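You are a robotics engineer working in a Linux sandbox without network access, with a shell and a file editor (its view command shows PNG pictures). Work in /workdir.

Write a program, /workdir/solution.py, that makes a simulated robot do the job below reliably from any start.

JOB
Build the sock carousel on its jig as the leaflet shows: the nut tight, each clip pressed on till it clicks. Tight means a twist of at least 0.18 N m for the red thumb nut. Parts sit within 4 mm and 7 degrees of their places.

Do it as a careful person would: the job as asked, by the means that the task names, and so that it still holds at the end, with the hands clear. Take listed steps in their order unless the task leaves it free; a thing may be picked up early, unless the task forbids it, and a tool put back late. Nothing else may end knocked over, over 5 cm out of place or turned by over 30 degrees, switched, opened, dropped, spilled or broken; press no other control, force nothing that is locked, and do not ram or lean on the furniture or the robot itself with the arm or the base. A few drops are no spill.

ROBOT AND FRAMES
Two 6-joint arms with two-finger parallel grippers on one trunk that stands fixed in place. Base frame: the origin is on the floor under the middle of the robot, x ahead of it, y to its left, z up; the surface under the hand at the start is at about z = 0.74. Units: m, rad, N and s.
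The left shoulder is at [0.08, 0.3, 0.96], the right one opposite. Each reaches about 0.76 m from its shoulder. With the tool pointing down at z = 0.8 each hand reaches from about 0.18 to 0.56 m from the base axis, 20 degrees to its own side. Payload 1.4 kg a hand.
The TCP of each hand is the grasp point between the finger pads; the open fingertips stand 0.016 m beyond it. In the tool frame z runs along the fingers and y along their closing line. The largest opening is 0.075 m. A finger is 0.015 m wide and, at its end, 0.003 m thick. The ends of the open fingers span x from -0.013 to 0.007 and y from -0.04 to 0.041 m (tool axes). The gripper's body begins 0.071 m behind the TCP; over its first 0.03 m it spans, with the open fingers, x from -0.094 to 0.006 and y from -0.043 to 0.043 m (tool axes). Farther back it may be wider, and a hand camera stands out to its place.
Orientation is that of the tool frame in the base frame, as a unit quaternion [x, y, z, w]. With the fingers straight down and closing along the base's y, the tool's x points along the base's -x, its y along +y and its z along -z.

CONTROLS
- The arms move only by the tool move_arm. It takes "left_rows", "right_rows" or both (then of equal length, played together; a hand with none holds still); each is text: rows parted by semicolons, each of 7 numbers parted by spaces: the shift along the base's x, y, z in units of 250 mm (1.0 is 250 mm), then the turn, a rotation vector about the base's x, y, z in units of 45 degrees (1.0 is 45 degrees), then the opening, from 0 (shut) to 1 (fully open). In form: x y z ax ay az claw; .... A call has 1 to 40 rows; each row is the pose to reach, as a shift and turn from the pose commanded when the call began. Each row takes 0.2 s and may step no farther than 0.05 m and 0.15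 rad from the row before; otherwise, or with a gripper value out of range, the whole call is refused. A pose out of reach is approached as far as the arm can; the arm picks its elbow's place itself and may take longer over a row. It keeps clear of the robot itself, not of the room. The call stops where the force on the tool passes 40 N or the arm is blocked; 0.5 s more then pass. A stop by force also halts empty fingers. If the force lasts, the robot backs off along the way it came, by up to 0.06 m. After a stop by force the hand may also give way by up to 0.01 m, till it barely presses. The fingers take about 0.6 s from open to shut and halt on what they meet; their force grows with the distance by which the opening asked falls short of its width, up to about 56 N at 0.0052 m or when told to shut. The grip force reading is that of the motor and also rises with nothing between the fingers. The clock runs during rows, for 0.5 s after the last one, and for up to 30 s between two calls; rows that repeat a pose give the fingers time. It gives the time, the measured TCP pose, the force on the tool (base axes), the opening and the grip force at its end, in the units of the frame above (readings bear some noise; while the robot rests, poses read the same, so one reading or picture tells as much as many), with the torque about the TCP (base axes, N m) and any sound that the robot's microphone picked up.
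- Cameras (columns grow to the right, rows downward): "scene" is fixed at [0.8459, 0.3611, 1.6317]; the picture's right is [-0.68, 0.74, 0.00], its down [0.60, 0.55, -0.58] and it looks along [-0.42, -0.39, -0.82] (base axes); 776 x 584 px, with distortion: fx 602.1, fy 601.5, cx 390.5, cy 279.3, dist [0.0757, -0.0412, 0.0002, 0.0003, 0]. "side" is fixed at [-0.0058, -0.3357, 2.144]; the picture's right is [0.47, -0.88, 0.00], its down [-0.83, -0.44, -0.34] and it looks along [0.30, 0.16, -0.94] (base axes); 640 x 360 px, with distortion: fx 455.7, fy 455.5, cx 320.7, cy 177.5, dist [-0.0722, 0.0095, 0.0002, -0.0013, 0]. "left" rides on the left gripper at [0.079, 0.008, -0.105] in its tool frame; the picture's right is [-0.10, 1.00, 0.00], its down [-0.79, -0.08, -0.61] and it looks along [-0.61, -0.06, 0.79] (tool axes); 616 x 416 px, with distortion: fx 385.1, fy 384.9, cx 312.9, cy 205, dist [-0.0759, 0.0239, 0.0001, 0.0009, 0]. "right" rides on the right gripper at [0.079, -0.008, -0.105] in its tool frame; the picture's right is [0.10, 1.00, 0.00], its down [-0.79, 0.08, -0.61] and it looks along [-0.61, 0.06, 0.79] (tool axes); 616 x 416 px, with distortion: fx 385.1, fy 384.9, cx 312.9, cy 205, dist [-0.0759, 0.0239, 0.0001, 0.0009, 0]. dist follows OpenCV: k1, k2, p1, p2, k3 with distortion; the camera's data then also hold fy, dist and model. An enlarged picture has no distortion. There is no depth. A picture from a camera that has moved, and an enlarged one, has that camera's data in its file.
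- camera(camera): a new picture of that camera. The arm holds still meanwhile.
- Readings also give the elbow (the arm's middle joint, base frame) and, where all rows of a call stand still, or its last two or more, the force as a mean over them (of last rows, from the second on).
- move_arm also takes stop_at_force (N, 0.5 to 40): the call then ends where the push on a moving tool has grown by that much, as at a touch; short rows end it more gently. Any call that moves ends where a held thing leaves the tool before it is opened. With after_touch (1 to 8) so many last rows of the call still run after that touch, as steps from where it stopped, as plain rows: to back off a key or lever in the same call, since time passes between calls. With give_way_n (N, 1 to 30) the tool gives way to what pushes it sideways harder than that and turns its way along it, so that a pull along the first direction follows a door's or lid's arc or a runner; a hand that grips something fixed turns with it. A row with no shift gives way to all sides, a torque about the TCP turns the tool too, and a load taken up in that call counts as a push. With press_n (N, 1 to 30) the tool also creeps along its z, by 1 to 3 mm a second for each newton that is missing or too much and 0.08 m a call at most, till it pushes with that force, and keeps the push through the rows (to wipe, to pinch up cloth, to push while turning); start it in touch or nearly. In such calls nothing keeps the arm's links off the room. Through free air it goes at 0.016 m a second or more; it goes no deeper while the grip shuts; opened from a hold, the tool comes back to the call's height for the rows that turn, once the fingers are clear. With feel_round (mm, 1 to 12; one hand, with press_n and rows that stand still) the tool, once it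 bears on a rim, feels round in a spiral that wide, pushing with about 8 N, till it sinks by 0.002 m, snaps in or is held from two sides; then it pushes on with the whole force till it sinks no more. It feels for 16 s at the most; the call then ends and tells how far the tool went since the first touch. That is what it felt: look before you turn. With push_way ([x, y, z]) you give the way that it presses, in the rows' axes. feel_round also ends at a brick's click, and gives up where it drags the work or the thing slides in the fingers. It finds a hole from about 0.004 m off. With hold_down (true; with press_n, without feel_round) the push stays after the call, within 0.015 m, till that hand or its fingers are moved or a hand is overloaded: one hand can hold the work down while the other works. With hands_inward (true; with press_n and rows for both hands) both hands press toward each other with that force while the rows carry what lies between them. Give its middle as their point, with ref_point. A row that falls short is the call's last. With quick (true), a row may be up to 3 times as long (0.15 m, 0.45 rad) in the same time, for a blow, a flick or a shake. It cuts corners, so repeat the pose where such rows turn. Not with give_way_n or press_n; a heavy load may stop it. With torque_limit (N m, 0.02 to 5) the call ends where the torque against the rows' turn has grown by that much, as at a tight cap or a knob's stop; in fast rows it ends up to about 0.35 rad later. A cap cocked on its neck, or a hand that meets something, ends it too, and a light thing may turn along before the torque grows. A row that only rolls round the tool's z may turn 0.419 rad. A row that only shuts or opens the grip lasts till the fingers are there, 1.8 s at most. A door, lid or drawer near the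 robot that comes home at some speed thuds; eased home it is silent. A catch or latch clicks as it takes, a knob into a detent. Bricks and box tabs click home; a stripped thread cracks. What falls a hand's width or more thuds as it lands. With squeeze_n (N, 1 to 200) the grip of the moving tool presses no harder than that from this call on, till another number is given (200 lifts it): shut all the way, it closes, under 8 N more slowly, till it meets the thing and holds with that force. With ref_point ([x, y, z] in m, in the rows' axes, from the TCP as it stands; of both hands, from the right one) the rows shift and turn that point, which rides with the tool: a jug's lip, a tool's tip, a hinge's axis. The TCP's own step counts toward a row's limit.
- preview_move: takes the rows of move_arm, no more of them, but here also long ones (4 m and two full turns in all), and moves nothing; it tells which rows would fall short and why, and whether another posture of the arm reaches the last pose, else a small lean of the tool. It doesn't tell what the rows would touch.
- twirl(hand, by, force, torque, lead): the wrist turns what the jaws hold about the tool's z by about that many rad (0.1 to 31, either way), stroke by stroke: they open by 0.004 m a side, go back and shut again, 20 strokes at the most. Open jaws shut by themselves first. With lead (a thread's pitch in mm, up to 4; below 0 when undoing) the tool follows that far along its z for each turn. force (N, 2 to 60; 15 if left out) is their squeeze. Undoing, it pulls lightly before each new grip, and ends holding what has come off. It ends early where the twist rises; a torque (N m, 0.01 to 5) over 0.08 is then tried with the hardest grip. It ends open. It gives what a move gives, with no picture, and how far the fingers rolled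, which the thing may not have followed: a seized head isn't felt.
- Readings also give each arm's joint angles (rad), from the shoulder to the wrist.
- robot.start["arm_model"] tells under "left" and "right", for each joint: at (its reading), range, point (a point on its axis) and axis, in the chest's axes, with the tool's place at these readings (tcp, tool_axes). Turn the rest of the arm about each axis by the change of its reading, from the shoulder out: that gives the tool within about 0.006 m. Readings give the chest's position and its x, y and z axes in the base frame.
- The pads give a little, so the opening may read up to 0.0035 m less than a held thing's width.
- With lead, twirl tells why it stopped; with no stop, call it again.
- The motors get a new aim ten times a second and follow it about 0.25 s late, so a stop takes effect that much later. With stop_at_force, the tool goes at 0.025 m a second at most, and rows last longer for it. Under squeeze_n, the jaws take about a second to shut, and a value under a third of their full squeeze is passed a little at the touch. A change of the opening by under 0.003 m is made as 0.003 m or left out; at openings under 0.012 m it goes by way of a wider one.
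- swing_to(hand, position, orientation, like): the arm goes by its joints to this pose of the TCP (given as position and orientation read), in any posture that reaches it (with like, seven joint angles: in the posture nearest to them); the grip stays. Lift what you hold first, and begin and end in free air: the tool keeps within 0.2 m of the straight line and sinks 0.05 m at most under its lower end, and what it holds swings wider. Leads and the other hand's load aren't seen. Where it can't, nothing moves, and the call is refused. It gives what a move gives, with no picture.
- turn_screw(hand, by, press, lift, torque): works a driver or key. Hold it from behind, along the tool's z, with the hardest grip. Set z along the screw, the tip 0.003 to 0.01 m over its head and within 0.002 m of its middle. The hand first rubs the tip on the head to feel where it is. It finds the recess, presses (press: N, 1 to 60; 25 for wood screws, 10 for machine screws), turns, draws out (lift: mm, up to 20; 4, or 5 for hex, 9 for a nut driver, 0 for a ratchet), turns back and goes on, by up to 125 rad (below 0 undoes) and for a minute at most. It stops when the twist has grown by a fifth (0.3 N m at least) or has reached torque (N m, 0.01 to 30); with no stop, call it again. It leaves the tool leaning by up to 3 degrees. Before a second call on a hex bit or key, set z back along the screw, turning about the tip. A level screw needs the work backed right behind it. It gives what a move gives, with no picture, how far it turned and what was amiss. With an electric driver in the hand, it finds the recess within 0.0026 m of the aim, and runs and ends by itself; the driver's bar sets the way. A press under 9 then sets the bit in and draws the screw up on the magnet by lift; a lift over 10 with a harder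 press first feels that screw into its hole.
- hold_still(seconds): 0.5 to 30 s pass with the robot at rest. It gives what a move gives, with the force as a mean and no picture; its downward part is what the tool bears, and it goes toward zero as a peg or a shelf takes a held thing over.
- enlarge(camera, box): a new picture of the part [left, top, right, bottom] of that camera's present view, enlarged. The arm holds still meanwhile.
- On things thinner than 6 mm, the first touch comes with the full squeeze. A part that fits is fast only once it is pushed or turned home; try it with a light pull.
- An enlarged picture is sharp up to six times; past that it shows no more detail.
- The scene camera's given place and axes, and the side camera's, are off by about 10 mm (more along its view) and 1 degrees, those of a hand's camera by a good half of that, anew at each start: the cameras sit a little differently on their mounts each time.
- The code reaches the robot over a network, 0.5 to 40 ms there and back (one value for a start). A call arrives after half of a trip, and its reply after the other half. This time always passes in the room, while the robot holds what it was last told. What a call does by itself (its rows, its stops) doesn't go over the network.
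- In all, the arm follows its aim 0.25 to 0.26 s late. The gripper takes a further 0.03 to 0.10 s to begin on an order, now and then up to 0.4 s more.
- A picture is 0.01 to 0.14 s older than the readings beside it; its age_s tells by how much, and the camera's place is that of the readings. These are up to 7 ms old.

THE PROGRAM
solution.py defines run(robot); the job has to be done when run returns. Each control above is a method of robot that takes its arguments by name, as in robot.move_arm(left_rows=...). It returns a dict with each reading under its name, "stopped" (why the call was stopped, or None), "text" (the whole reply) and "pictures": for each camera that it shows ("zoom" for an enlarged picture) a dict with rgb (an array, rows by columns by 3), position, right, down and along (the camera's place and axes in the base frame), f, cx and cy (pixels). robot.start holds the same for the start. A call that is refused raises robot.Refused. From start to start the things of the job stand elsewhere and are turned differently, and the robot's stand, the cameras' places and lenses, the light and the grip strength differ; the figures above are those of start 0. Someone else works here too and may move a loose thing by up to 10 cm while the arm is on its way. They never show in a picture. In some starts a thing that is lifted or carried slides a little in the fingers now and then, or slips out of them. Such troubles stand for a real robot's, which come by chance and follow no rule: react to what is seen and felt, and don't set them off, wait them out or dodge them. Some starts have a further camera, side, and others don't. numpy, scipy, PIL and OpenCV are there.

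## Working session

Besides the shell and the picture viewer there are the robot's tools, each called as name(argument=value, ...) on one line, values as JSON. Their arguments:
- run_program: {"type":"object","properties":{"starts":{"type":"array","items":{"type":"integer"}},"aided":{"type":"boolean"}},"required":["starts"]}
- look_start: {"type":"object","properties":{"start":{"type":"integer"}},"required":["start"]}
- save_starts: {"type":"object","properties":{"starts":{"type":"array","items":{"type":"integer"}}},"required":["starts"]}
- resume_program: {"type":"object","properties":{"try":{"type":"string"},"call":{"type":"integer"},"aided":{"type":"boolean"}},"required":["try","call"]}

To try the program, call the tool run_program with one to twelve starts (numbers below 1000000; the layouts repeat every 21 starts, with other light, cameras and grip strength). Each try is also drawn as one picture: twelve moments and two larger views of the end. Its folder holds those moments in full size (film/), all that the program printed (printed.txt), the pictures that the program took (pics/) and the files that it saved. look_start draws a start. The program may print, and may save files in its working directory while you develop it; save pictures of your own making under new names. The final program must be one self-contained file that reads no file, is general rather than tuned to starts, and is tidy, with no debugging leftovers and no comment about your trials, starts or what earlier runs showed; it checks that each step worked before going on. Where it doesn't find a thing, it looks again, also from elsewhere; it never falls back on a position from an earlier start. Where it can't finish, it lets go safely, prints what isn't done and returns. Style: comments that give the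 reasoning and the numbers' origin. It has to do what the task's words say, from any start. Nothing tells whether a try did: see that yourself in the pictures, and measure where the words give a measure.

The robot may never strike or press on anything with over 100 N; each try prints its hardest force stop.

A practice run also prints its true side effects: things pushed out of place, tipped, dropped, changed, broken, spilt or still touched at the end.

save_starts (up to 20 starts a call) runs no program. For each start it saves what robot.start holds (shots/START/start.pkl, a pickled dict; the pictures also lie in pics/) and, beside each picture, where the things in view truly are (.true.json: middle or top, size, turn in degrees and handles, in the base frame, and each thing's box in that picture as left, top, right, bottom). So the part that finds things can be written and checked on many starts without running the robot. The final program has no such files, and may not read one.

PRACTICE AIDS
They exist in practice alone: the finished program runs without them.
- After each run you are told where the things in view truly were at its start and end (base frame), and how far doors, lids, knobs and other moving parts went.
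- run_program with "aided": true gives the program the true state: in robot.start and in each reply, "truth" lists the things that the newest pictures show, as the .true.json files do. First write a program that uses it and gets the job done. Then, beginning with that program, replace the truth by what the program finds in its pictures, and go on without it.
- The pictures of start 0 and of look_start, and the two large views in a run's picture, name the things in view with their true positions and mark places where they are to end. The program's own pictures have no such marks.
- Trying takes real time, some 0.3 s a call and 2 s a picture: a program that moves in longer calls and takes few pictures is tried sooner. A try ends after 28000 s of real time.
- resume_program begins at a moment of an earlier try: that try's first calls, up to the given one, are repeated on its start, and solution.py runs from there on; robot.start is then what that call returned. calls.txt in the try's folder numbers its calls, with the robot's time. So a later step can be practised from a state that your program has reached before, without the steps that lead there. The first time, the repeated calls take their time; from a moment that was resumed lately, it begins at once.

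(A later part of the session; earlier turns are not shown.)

View /workdir/v/a.png

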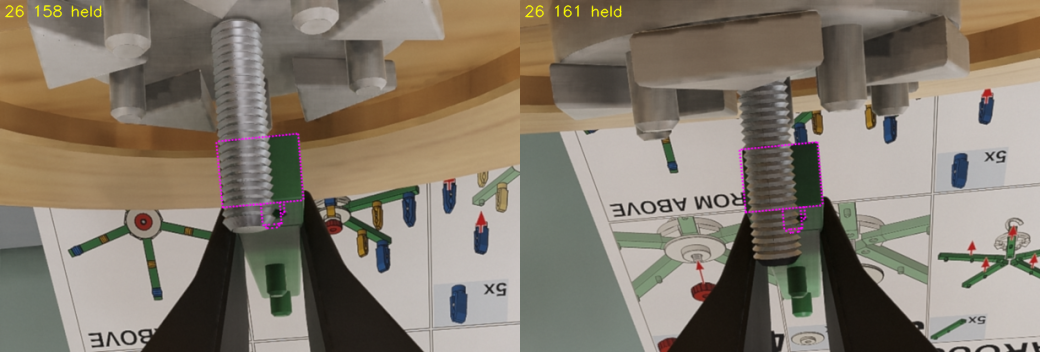

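```bash
cd /workdir; ls; wc -l src/*.py; cat full.py; cat final.py
```

```text
G.pkl
__pycache__
a1.py
a10.py
a11.py
a12.py
a13.py
a14.py
a15.py
a16.py
a17.py
a2.py
a3.py
a4.py
a5.py
a6.py
a7.py
a8.py
a9.py
ak.py
alltruth.pkl
arms.pkl
ba1.pkl
ba1.py
ba2.py
ba3.py
blue.pkl
build.py
cal0.pkl
cal1.py
cal2.py
cal8.pkl
core.py
cs.py
d1.py
d2.py
d3.py
d4.py
det.py
dev.py
disc.pkl
e1.py
e2.py
e3.py
e4.py
e5.py
e6.py
e7.py
ed.py
feas.py
final.py
fing.pkl
fing.py
fing2.py
full.py
gs.py
hard.py
held.pkl
kin0.py
kin1.pkl
kin1.py
kin2.py
kin3.py
layout.pkl
mk.py
montage.py
ms.py
nut.pkl
nut2.pkl
nv.py
o1.txt
o2.txt
off.py
off2.py
p1.py
parts.pkl
pics
pz.pkl
pz.py
q1.py
q2.py
q3.py
q4.py
q5.py
q6.py
q7.py
q8.py
q9.py
rec.py
ref1.py
ref2.py
rel.py
runs
s1.txt
s2.pkl
s2.txt
s2old.pkl
sc.py
scenes.pkl
shots
show.py
sim.py
solution.py
src
src_bak_033
src_bak_038
src_bak_ctx3
src_bak_ctx4
start0
stats.py
t.py
t1.py
t2.py
tg.py
tight.pkl
top0.py
tru.py
ts.pkl
ts.py
ts2.py
tt.sh
tv.py
v
xl.py
    95 src/10_base.py
    71 src/20_shape.py
   227 src/30_view.py
   219 src/40_arm.py
   153 src/45_things.py
    78 src/50_find.py
    81 src/55_room.py
   149 src/60_hand.py
   258 src/70_cell.py
   383 src/75_parts.py
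   334 src/80_plan.py
   386 src/85_handle.py
   489 src/90_build.py
  2923 total
import sys,os
os.environ['OMP_NUM_THREADS']='1'
sys.path.insert(0,'/workdir')
from dev import *
def run(robot):
    dev_run(robot)
# dev only: core.py without the tracing hooks -> out file
import sys,re,ast
src=''.join(l for l in open('/workdir/core.py') if not re.match(r'\s*self\.trace\(',l))
ast.parse(src);open(sys.argv[1],'w').write(src);print(len(src.splitlines()),'lines')
```

```bash
cd /workdir; grep -n "def fit_held" -A110 src/85_handle.py
```

```text
161:    def fit_held(self, hand, view):
162-        """Finds how the part sits in the fingers: it may have slid along them or turned between them."""
163-        kind, own = hand.held.kind, inv(self.calibration.mount(hand.name))
164-        schedule = view.reaches(apply(hand.tool, PAD), (2, 1, 0.7))
165-        blockers = [(hand_shape(view.opening), own, 0.8 * MM), (HUB, inv(view.pose) @ self.jig, 1.5 * MM)]
166-        across = unit(np.cross(Y, apply(hand.grip, kind.middle) - inv(own)[:3, 3]))
167-        slides = np.array([np.r_[across * d, Y * a] for d in np.arange(-10, 10.1, 0.5) * MM for a in np.array([-3, 0, 3]) * DEG])
168-        ray = unit(apply(own @ hand.grip, kind.middle))
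169-
170-        def moved(grip, x):
171-            return pose(PAD) @ twist(x[:6]) @ pose(-PAD) @ grip
172-
173-        def fit(grip):
174-            # Bevels make a part look some hundredths smaller or larger. A seventh unknown, along
175-            # the line of sight, takes that up, so that it isn't taken for a slide.
176-            x, _, (score,) = fit_edges([(view, kind.shape, lambda x: pose(ray * x[6]) @ own @ moved(grip, x), blockers)],
177-                                       [1.5 * MM, 0.7 * MM, 1.5 * MM, 1.5 * DEG, 2 * DEG, 1.5 * DEG, 4 * MM], schedule, 4.0)
178-            grip = moved(grip, x)
179-            return score + (kind is ARM) * self.evidence(view, kind, view.pose @ own @ grip), grip
180-
181-        score, grip = fit(hand.grip)
182-        # A turn between the pads shows only in the perspective, so it takes a much better fit to believe in one.
183-        for angle in (0, 9, -9, 18, -18, 27, -27):
184-            if angle and score > 0.45:
185-                break
186-            turned = moved(hand.grip, np.r_[0, 0, 0, Y * angle * DEG])
187-            other = fit(moved(turned, search_edges([(view, kind.shape, lambda x: own @ moved(turned, x), blockers)], slides, MM)))
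188-            if other[0] - (0.16 if angle else 0.04) > score:
189-                score, grip = other[0] - 0.15 * bool(angle), other[1]
190-        self.trace("held", view, [(kind.shape, view.pose @ own @ grip)], round(score, 2), gap(hand.grip, grip) / ([MM] * 3 + [DEG] * 3), round(hand.width / MM, 1), self.evidence(view, kind, view.pose @ own @ grip))
191-        hand.grip = grip
192-
193-    def ridden(self, motion, place):
194-        """A place on the hub once that has moved. Till the nut is tight, the arms only follow their pins."""
195-        moved = motion @ place
196-        return moved if self.tight else pose(moved[:3, 3], place[:3, :3])
197-
198-    def follow_hub(self, view, point, radius=46 * MM):
199-        """The hub has about 2 mm and 4 degrees of play each way in the jig, and every tap moves it. This
200-        finds it anew, from what lies within a radius of a point in a picture, and moves all that is fitted
201-        along. Returns its motion, the shift by which everything appears off from this posture, and
202-        whether enough was seen."""
203-        eye, centre = inv(view.pose), pose(self.hub[:3, 3])
204-
205-        def motion(x):
206-            return centre @ shift(*x[3:5]) @ turn(Z, x[5]) @ inv(centre)
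207-
208-        targets = [(view, part.kind.shape, lambda x, place=part.place: eye @ pose(x[:3]) @ self.ridden(motion(x), place), self.blockers(view, [part]))
209-                   for part in self.parts if part.fitted and min(solid.distance(point) for solid in part.solids()) < radius]
210-        if radius and not self.fitted(NUT):
211-            targets.append((view, HUB, lambda x: eye @ pose(x[:3]) @ motion(x) @ self.hub, self.blockers(view)))
212-        rim = (view, RIM, lambda x: eye @ pose(x[:3]) @ self.jig, self.blockers(view))
213-        steps, out = np.arange(-4, 4.1, 0.5) * MM, (point - centre[:3, 3]) * [1, 1, 0]
214-        if self.tight and norm(out) > 40 * MM:
215-            moves = grid_of(steps, np.arange(-10 * DEG, 10 * DEG, 0.5 * MM / norm(out))) @ [np.r_[unit(out), 0, 0, 0], np.eye(6)[5]]
216-        else:
217-            moves = grid_of(steps, steps, [0], [0], [0], np.arange(-4, 5, 2) * DEG * (not self.fitted(DISC)))
218-        # The calibration is good to about 1 mm over the jig, and to 0.5 mm in height.
219-        x, _, scores = fit_edges(targets + [rim], [1.2 * MM, 1.2 * MM, 0.5 * MM, 0.7 * MM, 0.7 * MM, 4 * DEG],
220-                                 [max(r, 4) for r in view.reaches(point, (1.5, 1.2))], 4.0, search_edges(targets or [rim], moves, 0.5 * MM))
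221-        counts = np.array([len(Edges(view, shape, place(x), blockers)) for _, shape, place, blockers in targets or [rim]])
222-        seen = counts @ scores[:len(counts)] > 0.18 * counts.sum() + 5
223-        self.trace("target", view, [(shape, view.pose @ place(x)) for _, shape, place, _ in targets + [rim]], round(counts @ scores[:len(counts)] / max(counts.sum(), 1), 2), counts.sum(), x / ([MM] * 5 + [DEG]), gap(self.jig, self.hub)[[0, 1, 5]] / [MM, MM, DEG])
224-        x = x * seen
225-        # What would take the hub beyond its play is put down to the picture.
226-        off = (self.hub - self.jig)[:2, 3] + x[3:5]
227-        excess = unit(off) * max(norm(off) - 2 * MM, 0)
228-        x += np.r_[excess, 0, -excess, 0]
229-        self.hub = motion(x) @ self.hub
230-        for part in self.parts:
231-            part.place = self.ridden(motion(x), part.place) if part.fitted else part.place
232-        return motion(x), x[:3], seen
233-
234-    def aim(self, plan, entry, height):
235-        """Brings the held part's hole to a height over its pin, whose top is entry above the part's
236-        goal. Returns the goal as seen from there, and the covariance of what the picture leaves open."""
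237-        hand = plan.hand
238-        for _ in range(3):
239-            hand.settle(shift(z=entry + height + 9 * MM) @ plan.goal @ inv(hand.grip), 3 * MM, 0.01, 1)
240-            hand.slide(hand.step_to(shift(z=entry + height) @ plan.goal @ inv(hand.grip)), 5 * MM)
241-            top = plan.goal[:3, 3] + entry * Z
242-            view = hand.zoom(np.array([top, apply(hand.tool, PAD)]), (35 if self.fitted(DISC) else 25) * MM)
243-            self.fit_held(hand, view)
244-            motion, error, seen = self.follow_hub(view, top)
245-            plan.goal = self.ridden(motion, plan.goal)
246-            # A part that has turned in the fingers, or a pin that has moved far, is looked at again.
247-            if norm(apply(motion, top) - top) < 5 * MM and norm(gap(plan.goal, hand.tool @ hand.grip)[3:5]) < 5 * DEG:
248-                ray = unit(top - view.pose[:3, 3])
249-                return pose(error) @ plan.goal, ((0.7 if seen else 1.7) * MM) ** 2 * np.eye(3) + (2.5 * MM) ** 2 * np.outer(ray, ray)
250-        raise Trouble(f"the {plan.part.kind.name} can't be lined up")
251-
252-    def tap_on(self, hand, goal, doubt, entry, travel, misses):
253-        """Taps the part on the pin till it sinks. Each move ends about 1 mm off at random, and a part
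254-        that is pressed on the pin's top sticks there; so it is lifted between taps, and each tap
255-        goes where the hole is likeliest after the misses so far. travel is how far it sinks freely.
256-        Returns how far the command then lies below the hand, or None if it didn't go on."""
257-        top, enough = shift(z=entry) @ goal, travel - min(4.5 * MM, 0.45 * travel)
258-        here, idle = gap(top, hand.tool @ hand.grip), hand.force[2]
259-        # bound is where the command so far would bring the part in free air.
260-        bound, upright, depth, levels = here[:3].copy(), -here[3:], 5.5 * MM, []
261-        for _ in range(6):
262-            spot, level = likeliest(doubt, levels, misses, 0.6 * MM)
263-            over = np.r_[np.r_[spot, level + 5 * MM] - bound, upright]
264-            step = over + lift(-5 * MM - depth)
265-            hand.play([over * [0, 0, 1, 0, 0, 0] if levels else over / 2, over, step, step])
266-            bound, upright = bound + step[:3], 0 * upright
267-            landed, push = gap(top, hand.tool @ hand.grip), hand.force[2] - idle
268-            self.trace("tap", None, spot / MM, landed[:2] / MM, landed[2] / MM, push)
269-            height = landed[2]
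270-            if height < level - 0.8 * MM or push < 1.5:
271-                # Follow it down for as long as it goes.
```

```bash
cd /workdir; cat src/10_base.py src/20_shape.py src/30_view.py
```

```text
import contextlib
import copy
import functools
from types import SimpleNamespace

import cv2
import numpy as np
from scipy.optimize import linear_sum_assignment
from scipy.spatial import ConvexHull
from scipy.spatial.transform import Rotation

MM = 0.001
DEG = np.pi / 180
X, Y, Z = np.eye(3)


# ---------------------------------------------------------------- poses (4 x 4 matrices)

def rot(vector):
    return cv2.Rodrigues(np.asarray(vector, float))[0]


def rotvec(matrix):
    return Rotation.from_matrix(matrix[:3, :3]).as_rotvec()


def pose(position=(0, 0, 0), rotation=None):
    t = np.eye(4)
    t[:3, 3] = position
    if rotation is not None:
        t[:3, :3] = rotation
    return t


def shift(x=0.0, y=0.0, z=0.0):
    return pose((x, y, z))


def turn(axis, angle):
    return pose(rotation=rot(np.asarray(axis) * angle))


def inv(t):
    return pose(-t[:3, :3].T @ t[:3, 3], t[:3, :3].T)


def apply(t, points):
    return np.asarray(points) @ t[:3, :3].T + t[:3, 3]


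def twist(v):
    """The pose made of a shift v[:3] and a rotation vector v[3:]."""
    return pose(v[:3], rot(v[3:]))


def untwist(t):
    return np.r_[t[:3, 3], rotvec(t)]


def nudge(t, v):
    """t shifted by v[:3] and turned about its own origin by v[3:], both in the outer axes."""
    return pose(t[:3, 3] + v[:3], rot(v[3:]) @ t[:3, :3])


def gap(a, b):
    """The nudge that takes pose a to pose b."""
    return np.r_[b[:3, 3] - a[:3, 3], rotvec(b[:3, :3] @ a[:3, :3].T)]


def unit(v):
    return v / max(np.linalg.norm(v), 1e-12)


def norm(v):
    return float(np.linalg.norm(v))


def wrap(angle, period=2 * np.pi):
    return (angle + period / 2) % period - period / 2


def heading(v):
    return np.arctan2(v[1], v[0])


def grid_of(*axes):
    return np.stack(np.meshgrid(*axes, indexing="ij"), -1).reshape(-1, len(axes))


def ramp(value, low, high):
    return np.clip((value - low) / (high - low), 0, 1)


def angle_between(a, b):
    return np.arccos(np.clip(unit(a) @ unit(b), -1, 1))


# ---------------------------------------------------------------- shapes

class Shape:
    """A rigid thing made of convex pieces, with the edges that a picture of it shows.

    A piece is a cloud of corners. A mark is a closed line drawn on a face (the mouth of a
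    hole), given with that face's normal. tint is the mix of a picture's tones in which the
    thing outdoes all that may be behind it."""

    def __init__(self, pieces, marks=(), tint=None):
        self.corners, self.planes, self.tint = [], [], tint
        edges, normals, sharp = [], [], []
        count = 0
        for piece in pieces:
            hull = ConvexHull(piece)
            # Where two pieces share their corners they meet in a seam, which doesn't show.
            shared = [np.isclose(piece[:, None], other).all(axis=2).any(axis=1) for other in pieces if other is not piece]
            self.planes.append(np.unique(hull.equations.round(7), axis=0))
            for i, face in enumerate(hull.simplices):
                for k, j in enumerate(hull.neighbors[i]):
                    bend = hull.equations[i, :3] @ hull.equations[j, :3]
                    ends = np.delete(face, k)
                    if j > i and bend < 0.99999 and not any(s[ends].all() for s in shared):
                        edges.append(ends + count)
                        normals.append(hull.equations[[i, j], :3])
                        sharp.append(bend < np.cos(35 * DEG))
            self.corners.append(piece)
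            count += len(piece)
        self.pieces = list(self.corners)
        for line, normal in marks:
            for i in range(len(line)):
                edges.append([count + i, count + (i + 1) % len(line)])
                normals.append([normal, normal])
                sharp.append(True)
            self.corners.append(line)
            count += len(line)
        self.corners = np.vstack(self.corners)
        self.edges, self.normals, self.sharp = np.array(edges), np.array(normals), np.array(sharp)

    def hides(self, eye, points, margin=0.0):
        """Which points lie behind or within the shape as seen from eye (all in its frame)."""
        hidden = np.zeros(len(points), bool)
        rays = points - eye
        for planes in self.planes:
            out = planes[:, :3] @ eye + planes[:, 3] - margin
            rate = rays @ planes[:, :3].T
            cut = -out / np.where(np.abs(rate) < 1e-12, 1e-12, rate)
            enter = np.where(rate < 0, cut, 0).max(axis=1)
            leave = np.where(rate >= 0, cut, 1).min(axis=1)
            hidden |= enter < np.minimum(leave, 1)
        return hidden


def circle(radius, z, x=0.0, y=0.0, n=20):
    a = np.arange(n) * 2 * np.pi / n
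    return np.c_[x + radius * np.cos(a), y + radius * np.sin(a), np.full(n, z)] * MM


def post(radius, z0, z1, x=0.0, y=0.0, n=20, chamfer=0.0):
    rings = [circle(radius, z0, x, y, n), circle(radius, z1 - chamfer, x, y, n)]
    return np.vstack(rings + ([circle(radius - chamfer, z1, x, y, n)] if chamfer else []))


def prism(outline, z0, z1):
    return np.array([(x, y, z) for z in (z0, z1) for x, y in outline], float) * MM


def block(x0, x1, y0, y1, z0, z1):
    return prism([(x0, y0), (x1, y0), (x1, y1), (x0, y1)], z0, z1)


# ---------------------------------------------------------------- pictures and edge fitting

class View:
    """A picture without distortion. The camera's frame has x right, y down, z along the view."""

    def __init__(self, picture, camera=None):
        self.camera, self.q, self.terms = camera, None, None
        self.rgb = np.ascontiguousarray(picture["rgb"])
        self.f, self.centre = picture["f"], np.array([picture["cx"], picture["cy"]])
        if "dist" in picture:
            k = np.array([[self.f, 0, self.centre[0]], [0, picture["fy"], self.centre[1]], [0, 0, 1]])
            even = k.copy()
            even[1, 1] = self.f
            maps = cv2.initUndistortRectifyMap(k, np.array(picture["dist"], float), None, even,
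                                               self.rgb.shape[1::-1], cv2.CV_32FC1)
            self.rgb = cv2.remap(self.rgb, *maps, cv2.INTER_CUBIC, borderMode=cv2.BORDER_REPLICATE)
        axes = np.array([picture["right"], picture["down"], picture["along"]]).T
        self.given = pose(picture["position"], Rotation.from_matrix(axes).as_matrix())
        self.pose = self.given
        self.size = np.array(self.rgb.shape[1::-1])
        # On a log scale an edge is as strong in shadow as in light. Colour counts more than
        # brightness, since shadows have edges in brightness alone.
        r, g, b = np.log(cv2.GaussianBlur(self.rgb.astype(np.float32), (0, 0), 0.8) + 12).transpose(2, 0, 1)
        self.tones = np.dstack([(r + g + b) / 3, 1.2 * (r - g), 0.9 * (r + g) / 2 - 0.9 * b])
        self.known_slopes = {}

    def slopes(self, blur):
        """The tones' slopes along x and y, and their products, from which a step's height in any direction follows."""
        if blur not in self.known_slopes:
            image = cv2.GaussianBlur(self.tones, (0, 0), 0.8 * blur)
            dx, dy = (cv2.Sobel(image, -1, *d) * (blur / 4) for d in ((1, 0), (0, 1)))
            self.known_slopes = {blur: (dx, dy, np.dstack([np.einsum("ijk,ijk->ij", a, b) for a, b in ((dx, dx), (dx, dy), (dy, dy))]))}
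        return self.known_slopes[blur]

    def balance(self):
        """The colour cast, as the commonest tint of what is seen of the grey table."""
        uv = self.project(grid_of(np.arange(0.25, 0.65, 0.01), np.arange(-0.5, 0.6, 0.01), [TABLE]))
        light, *tint = sample(self.tones, uv[self.inside(uv)][:, None])[:, 0].T
        tint = np.array(tint).T[(light > np.log(70)) & (np.abs(tint).max(axis=0) < 0.45)]
        if len(tint) < 50:
            return np.zeros(3, np.float32)
        middle = np.median(tint, axis=0)
        for width in (0.15, 0.1, 0.06):
            weight = np.exp(-((tint - middle) ** 2).sum(axis=1) / width ** 2) + 1e-9
            middle = weight @ tint / weight.sum()
        return np.r_[0, middle].astype(np.float32)

    def without_picture(self):
        return SimpleNamespace(camera=self.camera, q=self.q, terms=self.terms, given=self.given)

    def reaches(self, point, widths):
        """Search widths given in mm at a point, as pixels."""
        scale = self.f / norm(point - self.pose[:3, 3])
        return [max(3, int(width * MM * scale)) for width in widths]

    def pixels(self, points):
        """Pixels of points given in the camera's frame."""
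        return points[..., :2] / np.maximum(points[..., 2:], 1e-3) * self.f + self.centre

    def project(self, points):
        return self.pixels(apply(inv(self.pose), points))

    def inside(self, uv, margin=0):
        return np.all((uv >= margin) & (uv <= self.size - 1 - margin), axis=-1)

    def rays(self, uv):
        xy = (np.asarray(uv, float) - self.centre) / self.f
        return np.concatenate([xy, np.ones_like(xy[..., :1])], axis=-1) @ self.pose[:3, :3].T

    def on_level(self, uv, z):
        rays = self.rays(uv)
        return self.pose[:3, 3] + rays * (z - self.pose[2, 3]) / rays[..., 2:]


def sample(image, uv):
    uv = np.asarray(uv, np.float32)
    flat = uv.reshape(len(uv), -1, 2)
    out = cv2.remap(image, flat[..., 0], flat[..., 1], cv2.INTER_LINEAR, borderMode=cv2.BORDER_REPLICATE)
    return out.reshape(uv.shape[:-1] + image.shape[2:])


class Edges:
    """Points on the visible edges of a shape, and the steps in the picture that lie near them.

    seen is the shape's pose in the camera's frame; blockers are (shape, pose in that frame,
    margin) of things that may stand in the way."""

    def __init__(self, view, shape, seen, blockers=(), spacing=5.0):
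        self.view = view
        eye = inv(seen)[:3, 3]
        a, b = shape.corners[shape.edges].transpose(1, 0, 2)
        facing = np.einsum("ekj,ej->ek", shape.normals, eye - a) > 0
        outline = facing[:, 0] != facing[:, 1]
        shown = np.flatnonzero(outline | (shape.sharp & facing.any(axis=1)))
        ua, ub = view.pixels(apply(seen, a[shown])), view.pixels(apply(seen, b[shown]))
        ends = np.cumsum(np.minimum(np.linalg.norm(ub - ua, axis=1), 2000.0))
        at = np.arange(spacing / 2, ends[-1], spacing)
        k = np.searchsorted(ends, at)
        starts = np.r_[0, ends[:-1]]
        share = (at - starts[k]) / (ends[k] - starts[k])
        edge = shown[k]
        points = a[edge] + share[:, None] * (b - a)[edge]
        along = (ub - ua)[k] / np.linalg.norm((ub - ua)[k], axis=1, keepdims=True)
        keep = view.inside(view.pixels(apply(seen, points)), 4)
        keep[keep] = ~shape.hides(eye, points[keep], -0.08 * MM)
        for other, where, margin in blockers:
            back = inv(where)
            keep[keep] = ~other.hides(back[:3, 3], apply(back @ seen, points[keep]), margin)
        self.edge, self.share, self.points = edge[keep], share[keep], points[keep]
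        self.outline = outline[self.edge]
        self.along = along[keep]
        self.across = self.along[:, ::-1] * [-1, 1]
        self.uv = view.pixels(apply(seen, self.points))
        # On the silhouette, the side on which the thing lies (1 or -1 along across); elsewhere 0.
        self.inward, self.tint = np.zeros(len(self)), shape.tint
        if shape.tint is not None:
            aside = np.c_[self.across, 0 * self.inward] * 0.6 * MM
            for side in (1, -1):
                self.inward += side * shape.hides(eye, apply(inv(seen), 2 * (apply(seen, self.points) + side * aside)))

    def __len__(self):
        return len(self.points)

    def search(self, reach):
        """Finds the three strongest steps within reach pixels across each point's edge."""
        steps = np.arange(-reach - 2, reach + 3)
        uv = (self.uv[:, None, None] + steps[:, None, None] * self.across[:, None, None]
              + np.array([-1.5, 0, 1.5])[:, None] * self.along[:, None, None])
        strip = sample(self.view.tones, uv).mean(axis=2)
        slope = np.linalg.norm(strip[:, 2:] - strip[:, :-2], axis=2)
        if self.tint is not None:
            # On the silhouette only a step into the thing's colour counts, not a shadow or a highlight.
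            rise = (strip[:, 2:] - strip[:, :-2]) @ self.tint * self.inward[:, None]
            slope = np.where(self.inward[:, None] != 0, np.minimum(slope, 2.5 * np.maximum(rise, 0)), slope)
        before, here, after = slope[:, :-2], slope[:, 1:-1], slope[:, 2:]
        peaks = np.where((here >= before) & (here > after), here, 0)
        best = np.argsort(-peaks, axis=1)[:, :3]
        before, here, after, peaks = (np.take_along_axis(v, best, 1) for v in (before, here, after, peaks))
        fine = np.clip(0.5 * (after - before) / np.maximum(2 * here - before - after, 1e-9), -0.5, 0.5)
        self.found = (self.uv * self.across).sum(axis=1)[:, None] + best - reach + fine
        # Grain makes steps of up to about 0.03; one of 0.15 is a sure edge.
        self.strength = np.clip((peaks - 0.03) / 0.12, 0, 1)
        return self

    def offsets(self, seen):
        return (self.view.pixels(apply(seen, self.points)) * self.across).sum(axis=1)

    def match(self, seen, width):
        """Each point's distance to its likeliest step, and the weight that it deserves."""
        miss = self.found - self.offsets(seen)[:, None]
        weight = self.strength / (1 + (miss / width) ** 2) ** 2
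        best = weight.argmax(axis=1)[:, None]
        return np.take_along_axis(miss, best, 1)[:, 0], np.take_along_axis(weight, best, 1)[:, 0]

    def rate_moves(self, moves, rates, blur):
        """How well each move lays the points on steps running their way, as a score up to 1.
        rates tells how far each point goes in the picture for each of a move's numbers."""
        pick = slice(None, None, len(self) // 300 + 1)
        uv = self.uv[pick, None] + moves @ rates[pick]
        dx, dy, products = self.view.slopes(blur)
        xx, xy, yy = sample(products, uv).transpose(2, 0, 1)
        nx, ny = self.across[pick].T[:, :, None]
        across = np.maximum(xx * nx * nx + 2 * xy * nx * ny + yy * ny * ny, 0)
        fit = np.sqrt(across) - 0.7 * np.sqrt(np.maximum(xx + yy - across, 0))
        if self.tint is not None:
            inward, tint = self.inward[pick, None], self.tint.astype(np.float32)
            rise = (sample(dx @ tint, uv) * nx + sample(dy @ tint, uv) * ny) * inward
            fit = np.where(inward != 0, np.minimum(fit, 2.5 * rise), fit)
        return (np.clip(fit, -0.05, 0.2) * self.view.inside(uv)).mean(axis=0) / 0.2

    def best_shift(self, reach):
        """The best shift in the picture, up to reach pixels, and its score."""
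        coarse = max(1, int(reach / 20))
        moves = grid_of(*[np.arange(-reach, reach + 1, coarse)] * 2)
        scores = self.rate_moves(moves, np.tile(np.eye(2), (len(self), 1, 1)), coarse)
        return moves[scores.argmax()], scores.max()


def search_edges(targets, moves, step):
    """The best of a lattice of small moves, step metres apart, where a fit might stick half way.
    The targets are as for fit_edges."""
    scores, blur = -1e-6 * np.abs(moves).sum(axis=1), None
    for view, shape, place, blockers in targets:
        seen = place(np.zeros(moves.shape[1]))
        edges = Edges(view, shape, seen, blockers, 2.5)
        if len(edges) >= 8:
            blur = blur or max(1, round(0.6 * step * view.f / norm(apply(seen, edges.points).mean(axis=0))))
            rates = np.stack([view.pixels(apply(place(s), edges.points)) - edges.uv for s in np.eye(moves.shape[1]) * 1e-5], 1) * 1e5
            scores = scores + len(edges) * edges.rate_moves(moves, rates, blur)
    return moves[scores.argmax()]


def fit_edges(targets, spread, schedule=(12, 6, 3), spacing=5.0, start=None):
    """Finds the parameters that lay shapes on the edges of pictures.

    A target is (view, shape, place, blockers), where place(v) is the shape's pose in the
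    camera's frame for parameters v. spread is the standard deviation of each parameter before
    the pictures were seen, or their covariance. schedule lists the search widths in pixels.
    Returns v, its covariance and, for each target, the share of edge points that were matched."""
    spread = np.asarray(spread, float)
    prior = np.linalg.inv(spread) if spread.ndim == 2 else np.diag(spread ** -2)
    v = np.zeros(len(prior)) if start is None else start
    steps = np.eye(len(v)) * 1e-5
    info, scores = prior, [0.0] * len(targets)
    for reach in schedule:
        sets = []
        for k, (view, shape, place, blockers) in enumerate(targets):
            seen = place(v)
            edges = Edges(view, shape, seen, blockers, max(spacing, reach / 2))
            scores[k] = 0.0
            if len(edges) >= 8:
                here = edges.offsets(seen)
                rates = np.array([edges.offsets(place(v + s)) - here for s in steps]).T * 1e5
                sets.append((k, edges.search(reach), place, rates))
        for width in np.maximum(reach * np.array([0.7, 0.5, 0.35, 0.25]), 0.9):
            info, pull = prior.copy(), -prior @ v
            for k, edges, place, rates in sets:
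                miss, weight = edges.match(place(v), width)
                scores[k] = float(weight.mean())
                # Neighbouring points share their errors: they count as good to 1.5 widths each.
                weight = weight / (1.5 * width) ** 2
                info += rates.T @ (rates * weight[:, None])
                pull += rates.T @ (miss * weight)
            v = v + np.linalg.solve(info, pull)
    return v, np.linalg.inv(info), scores
```

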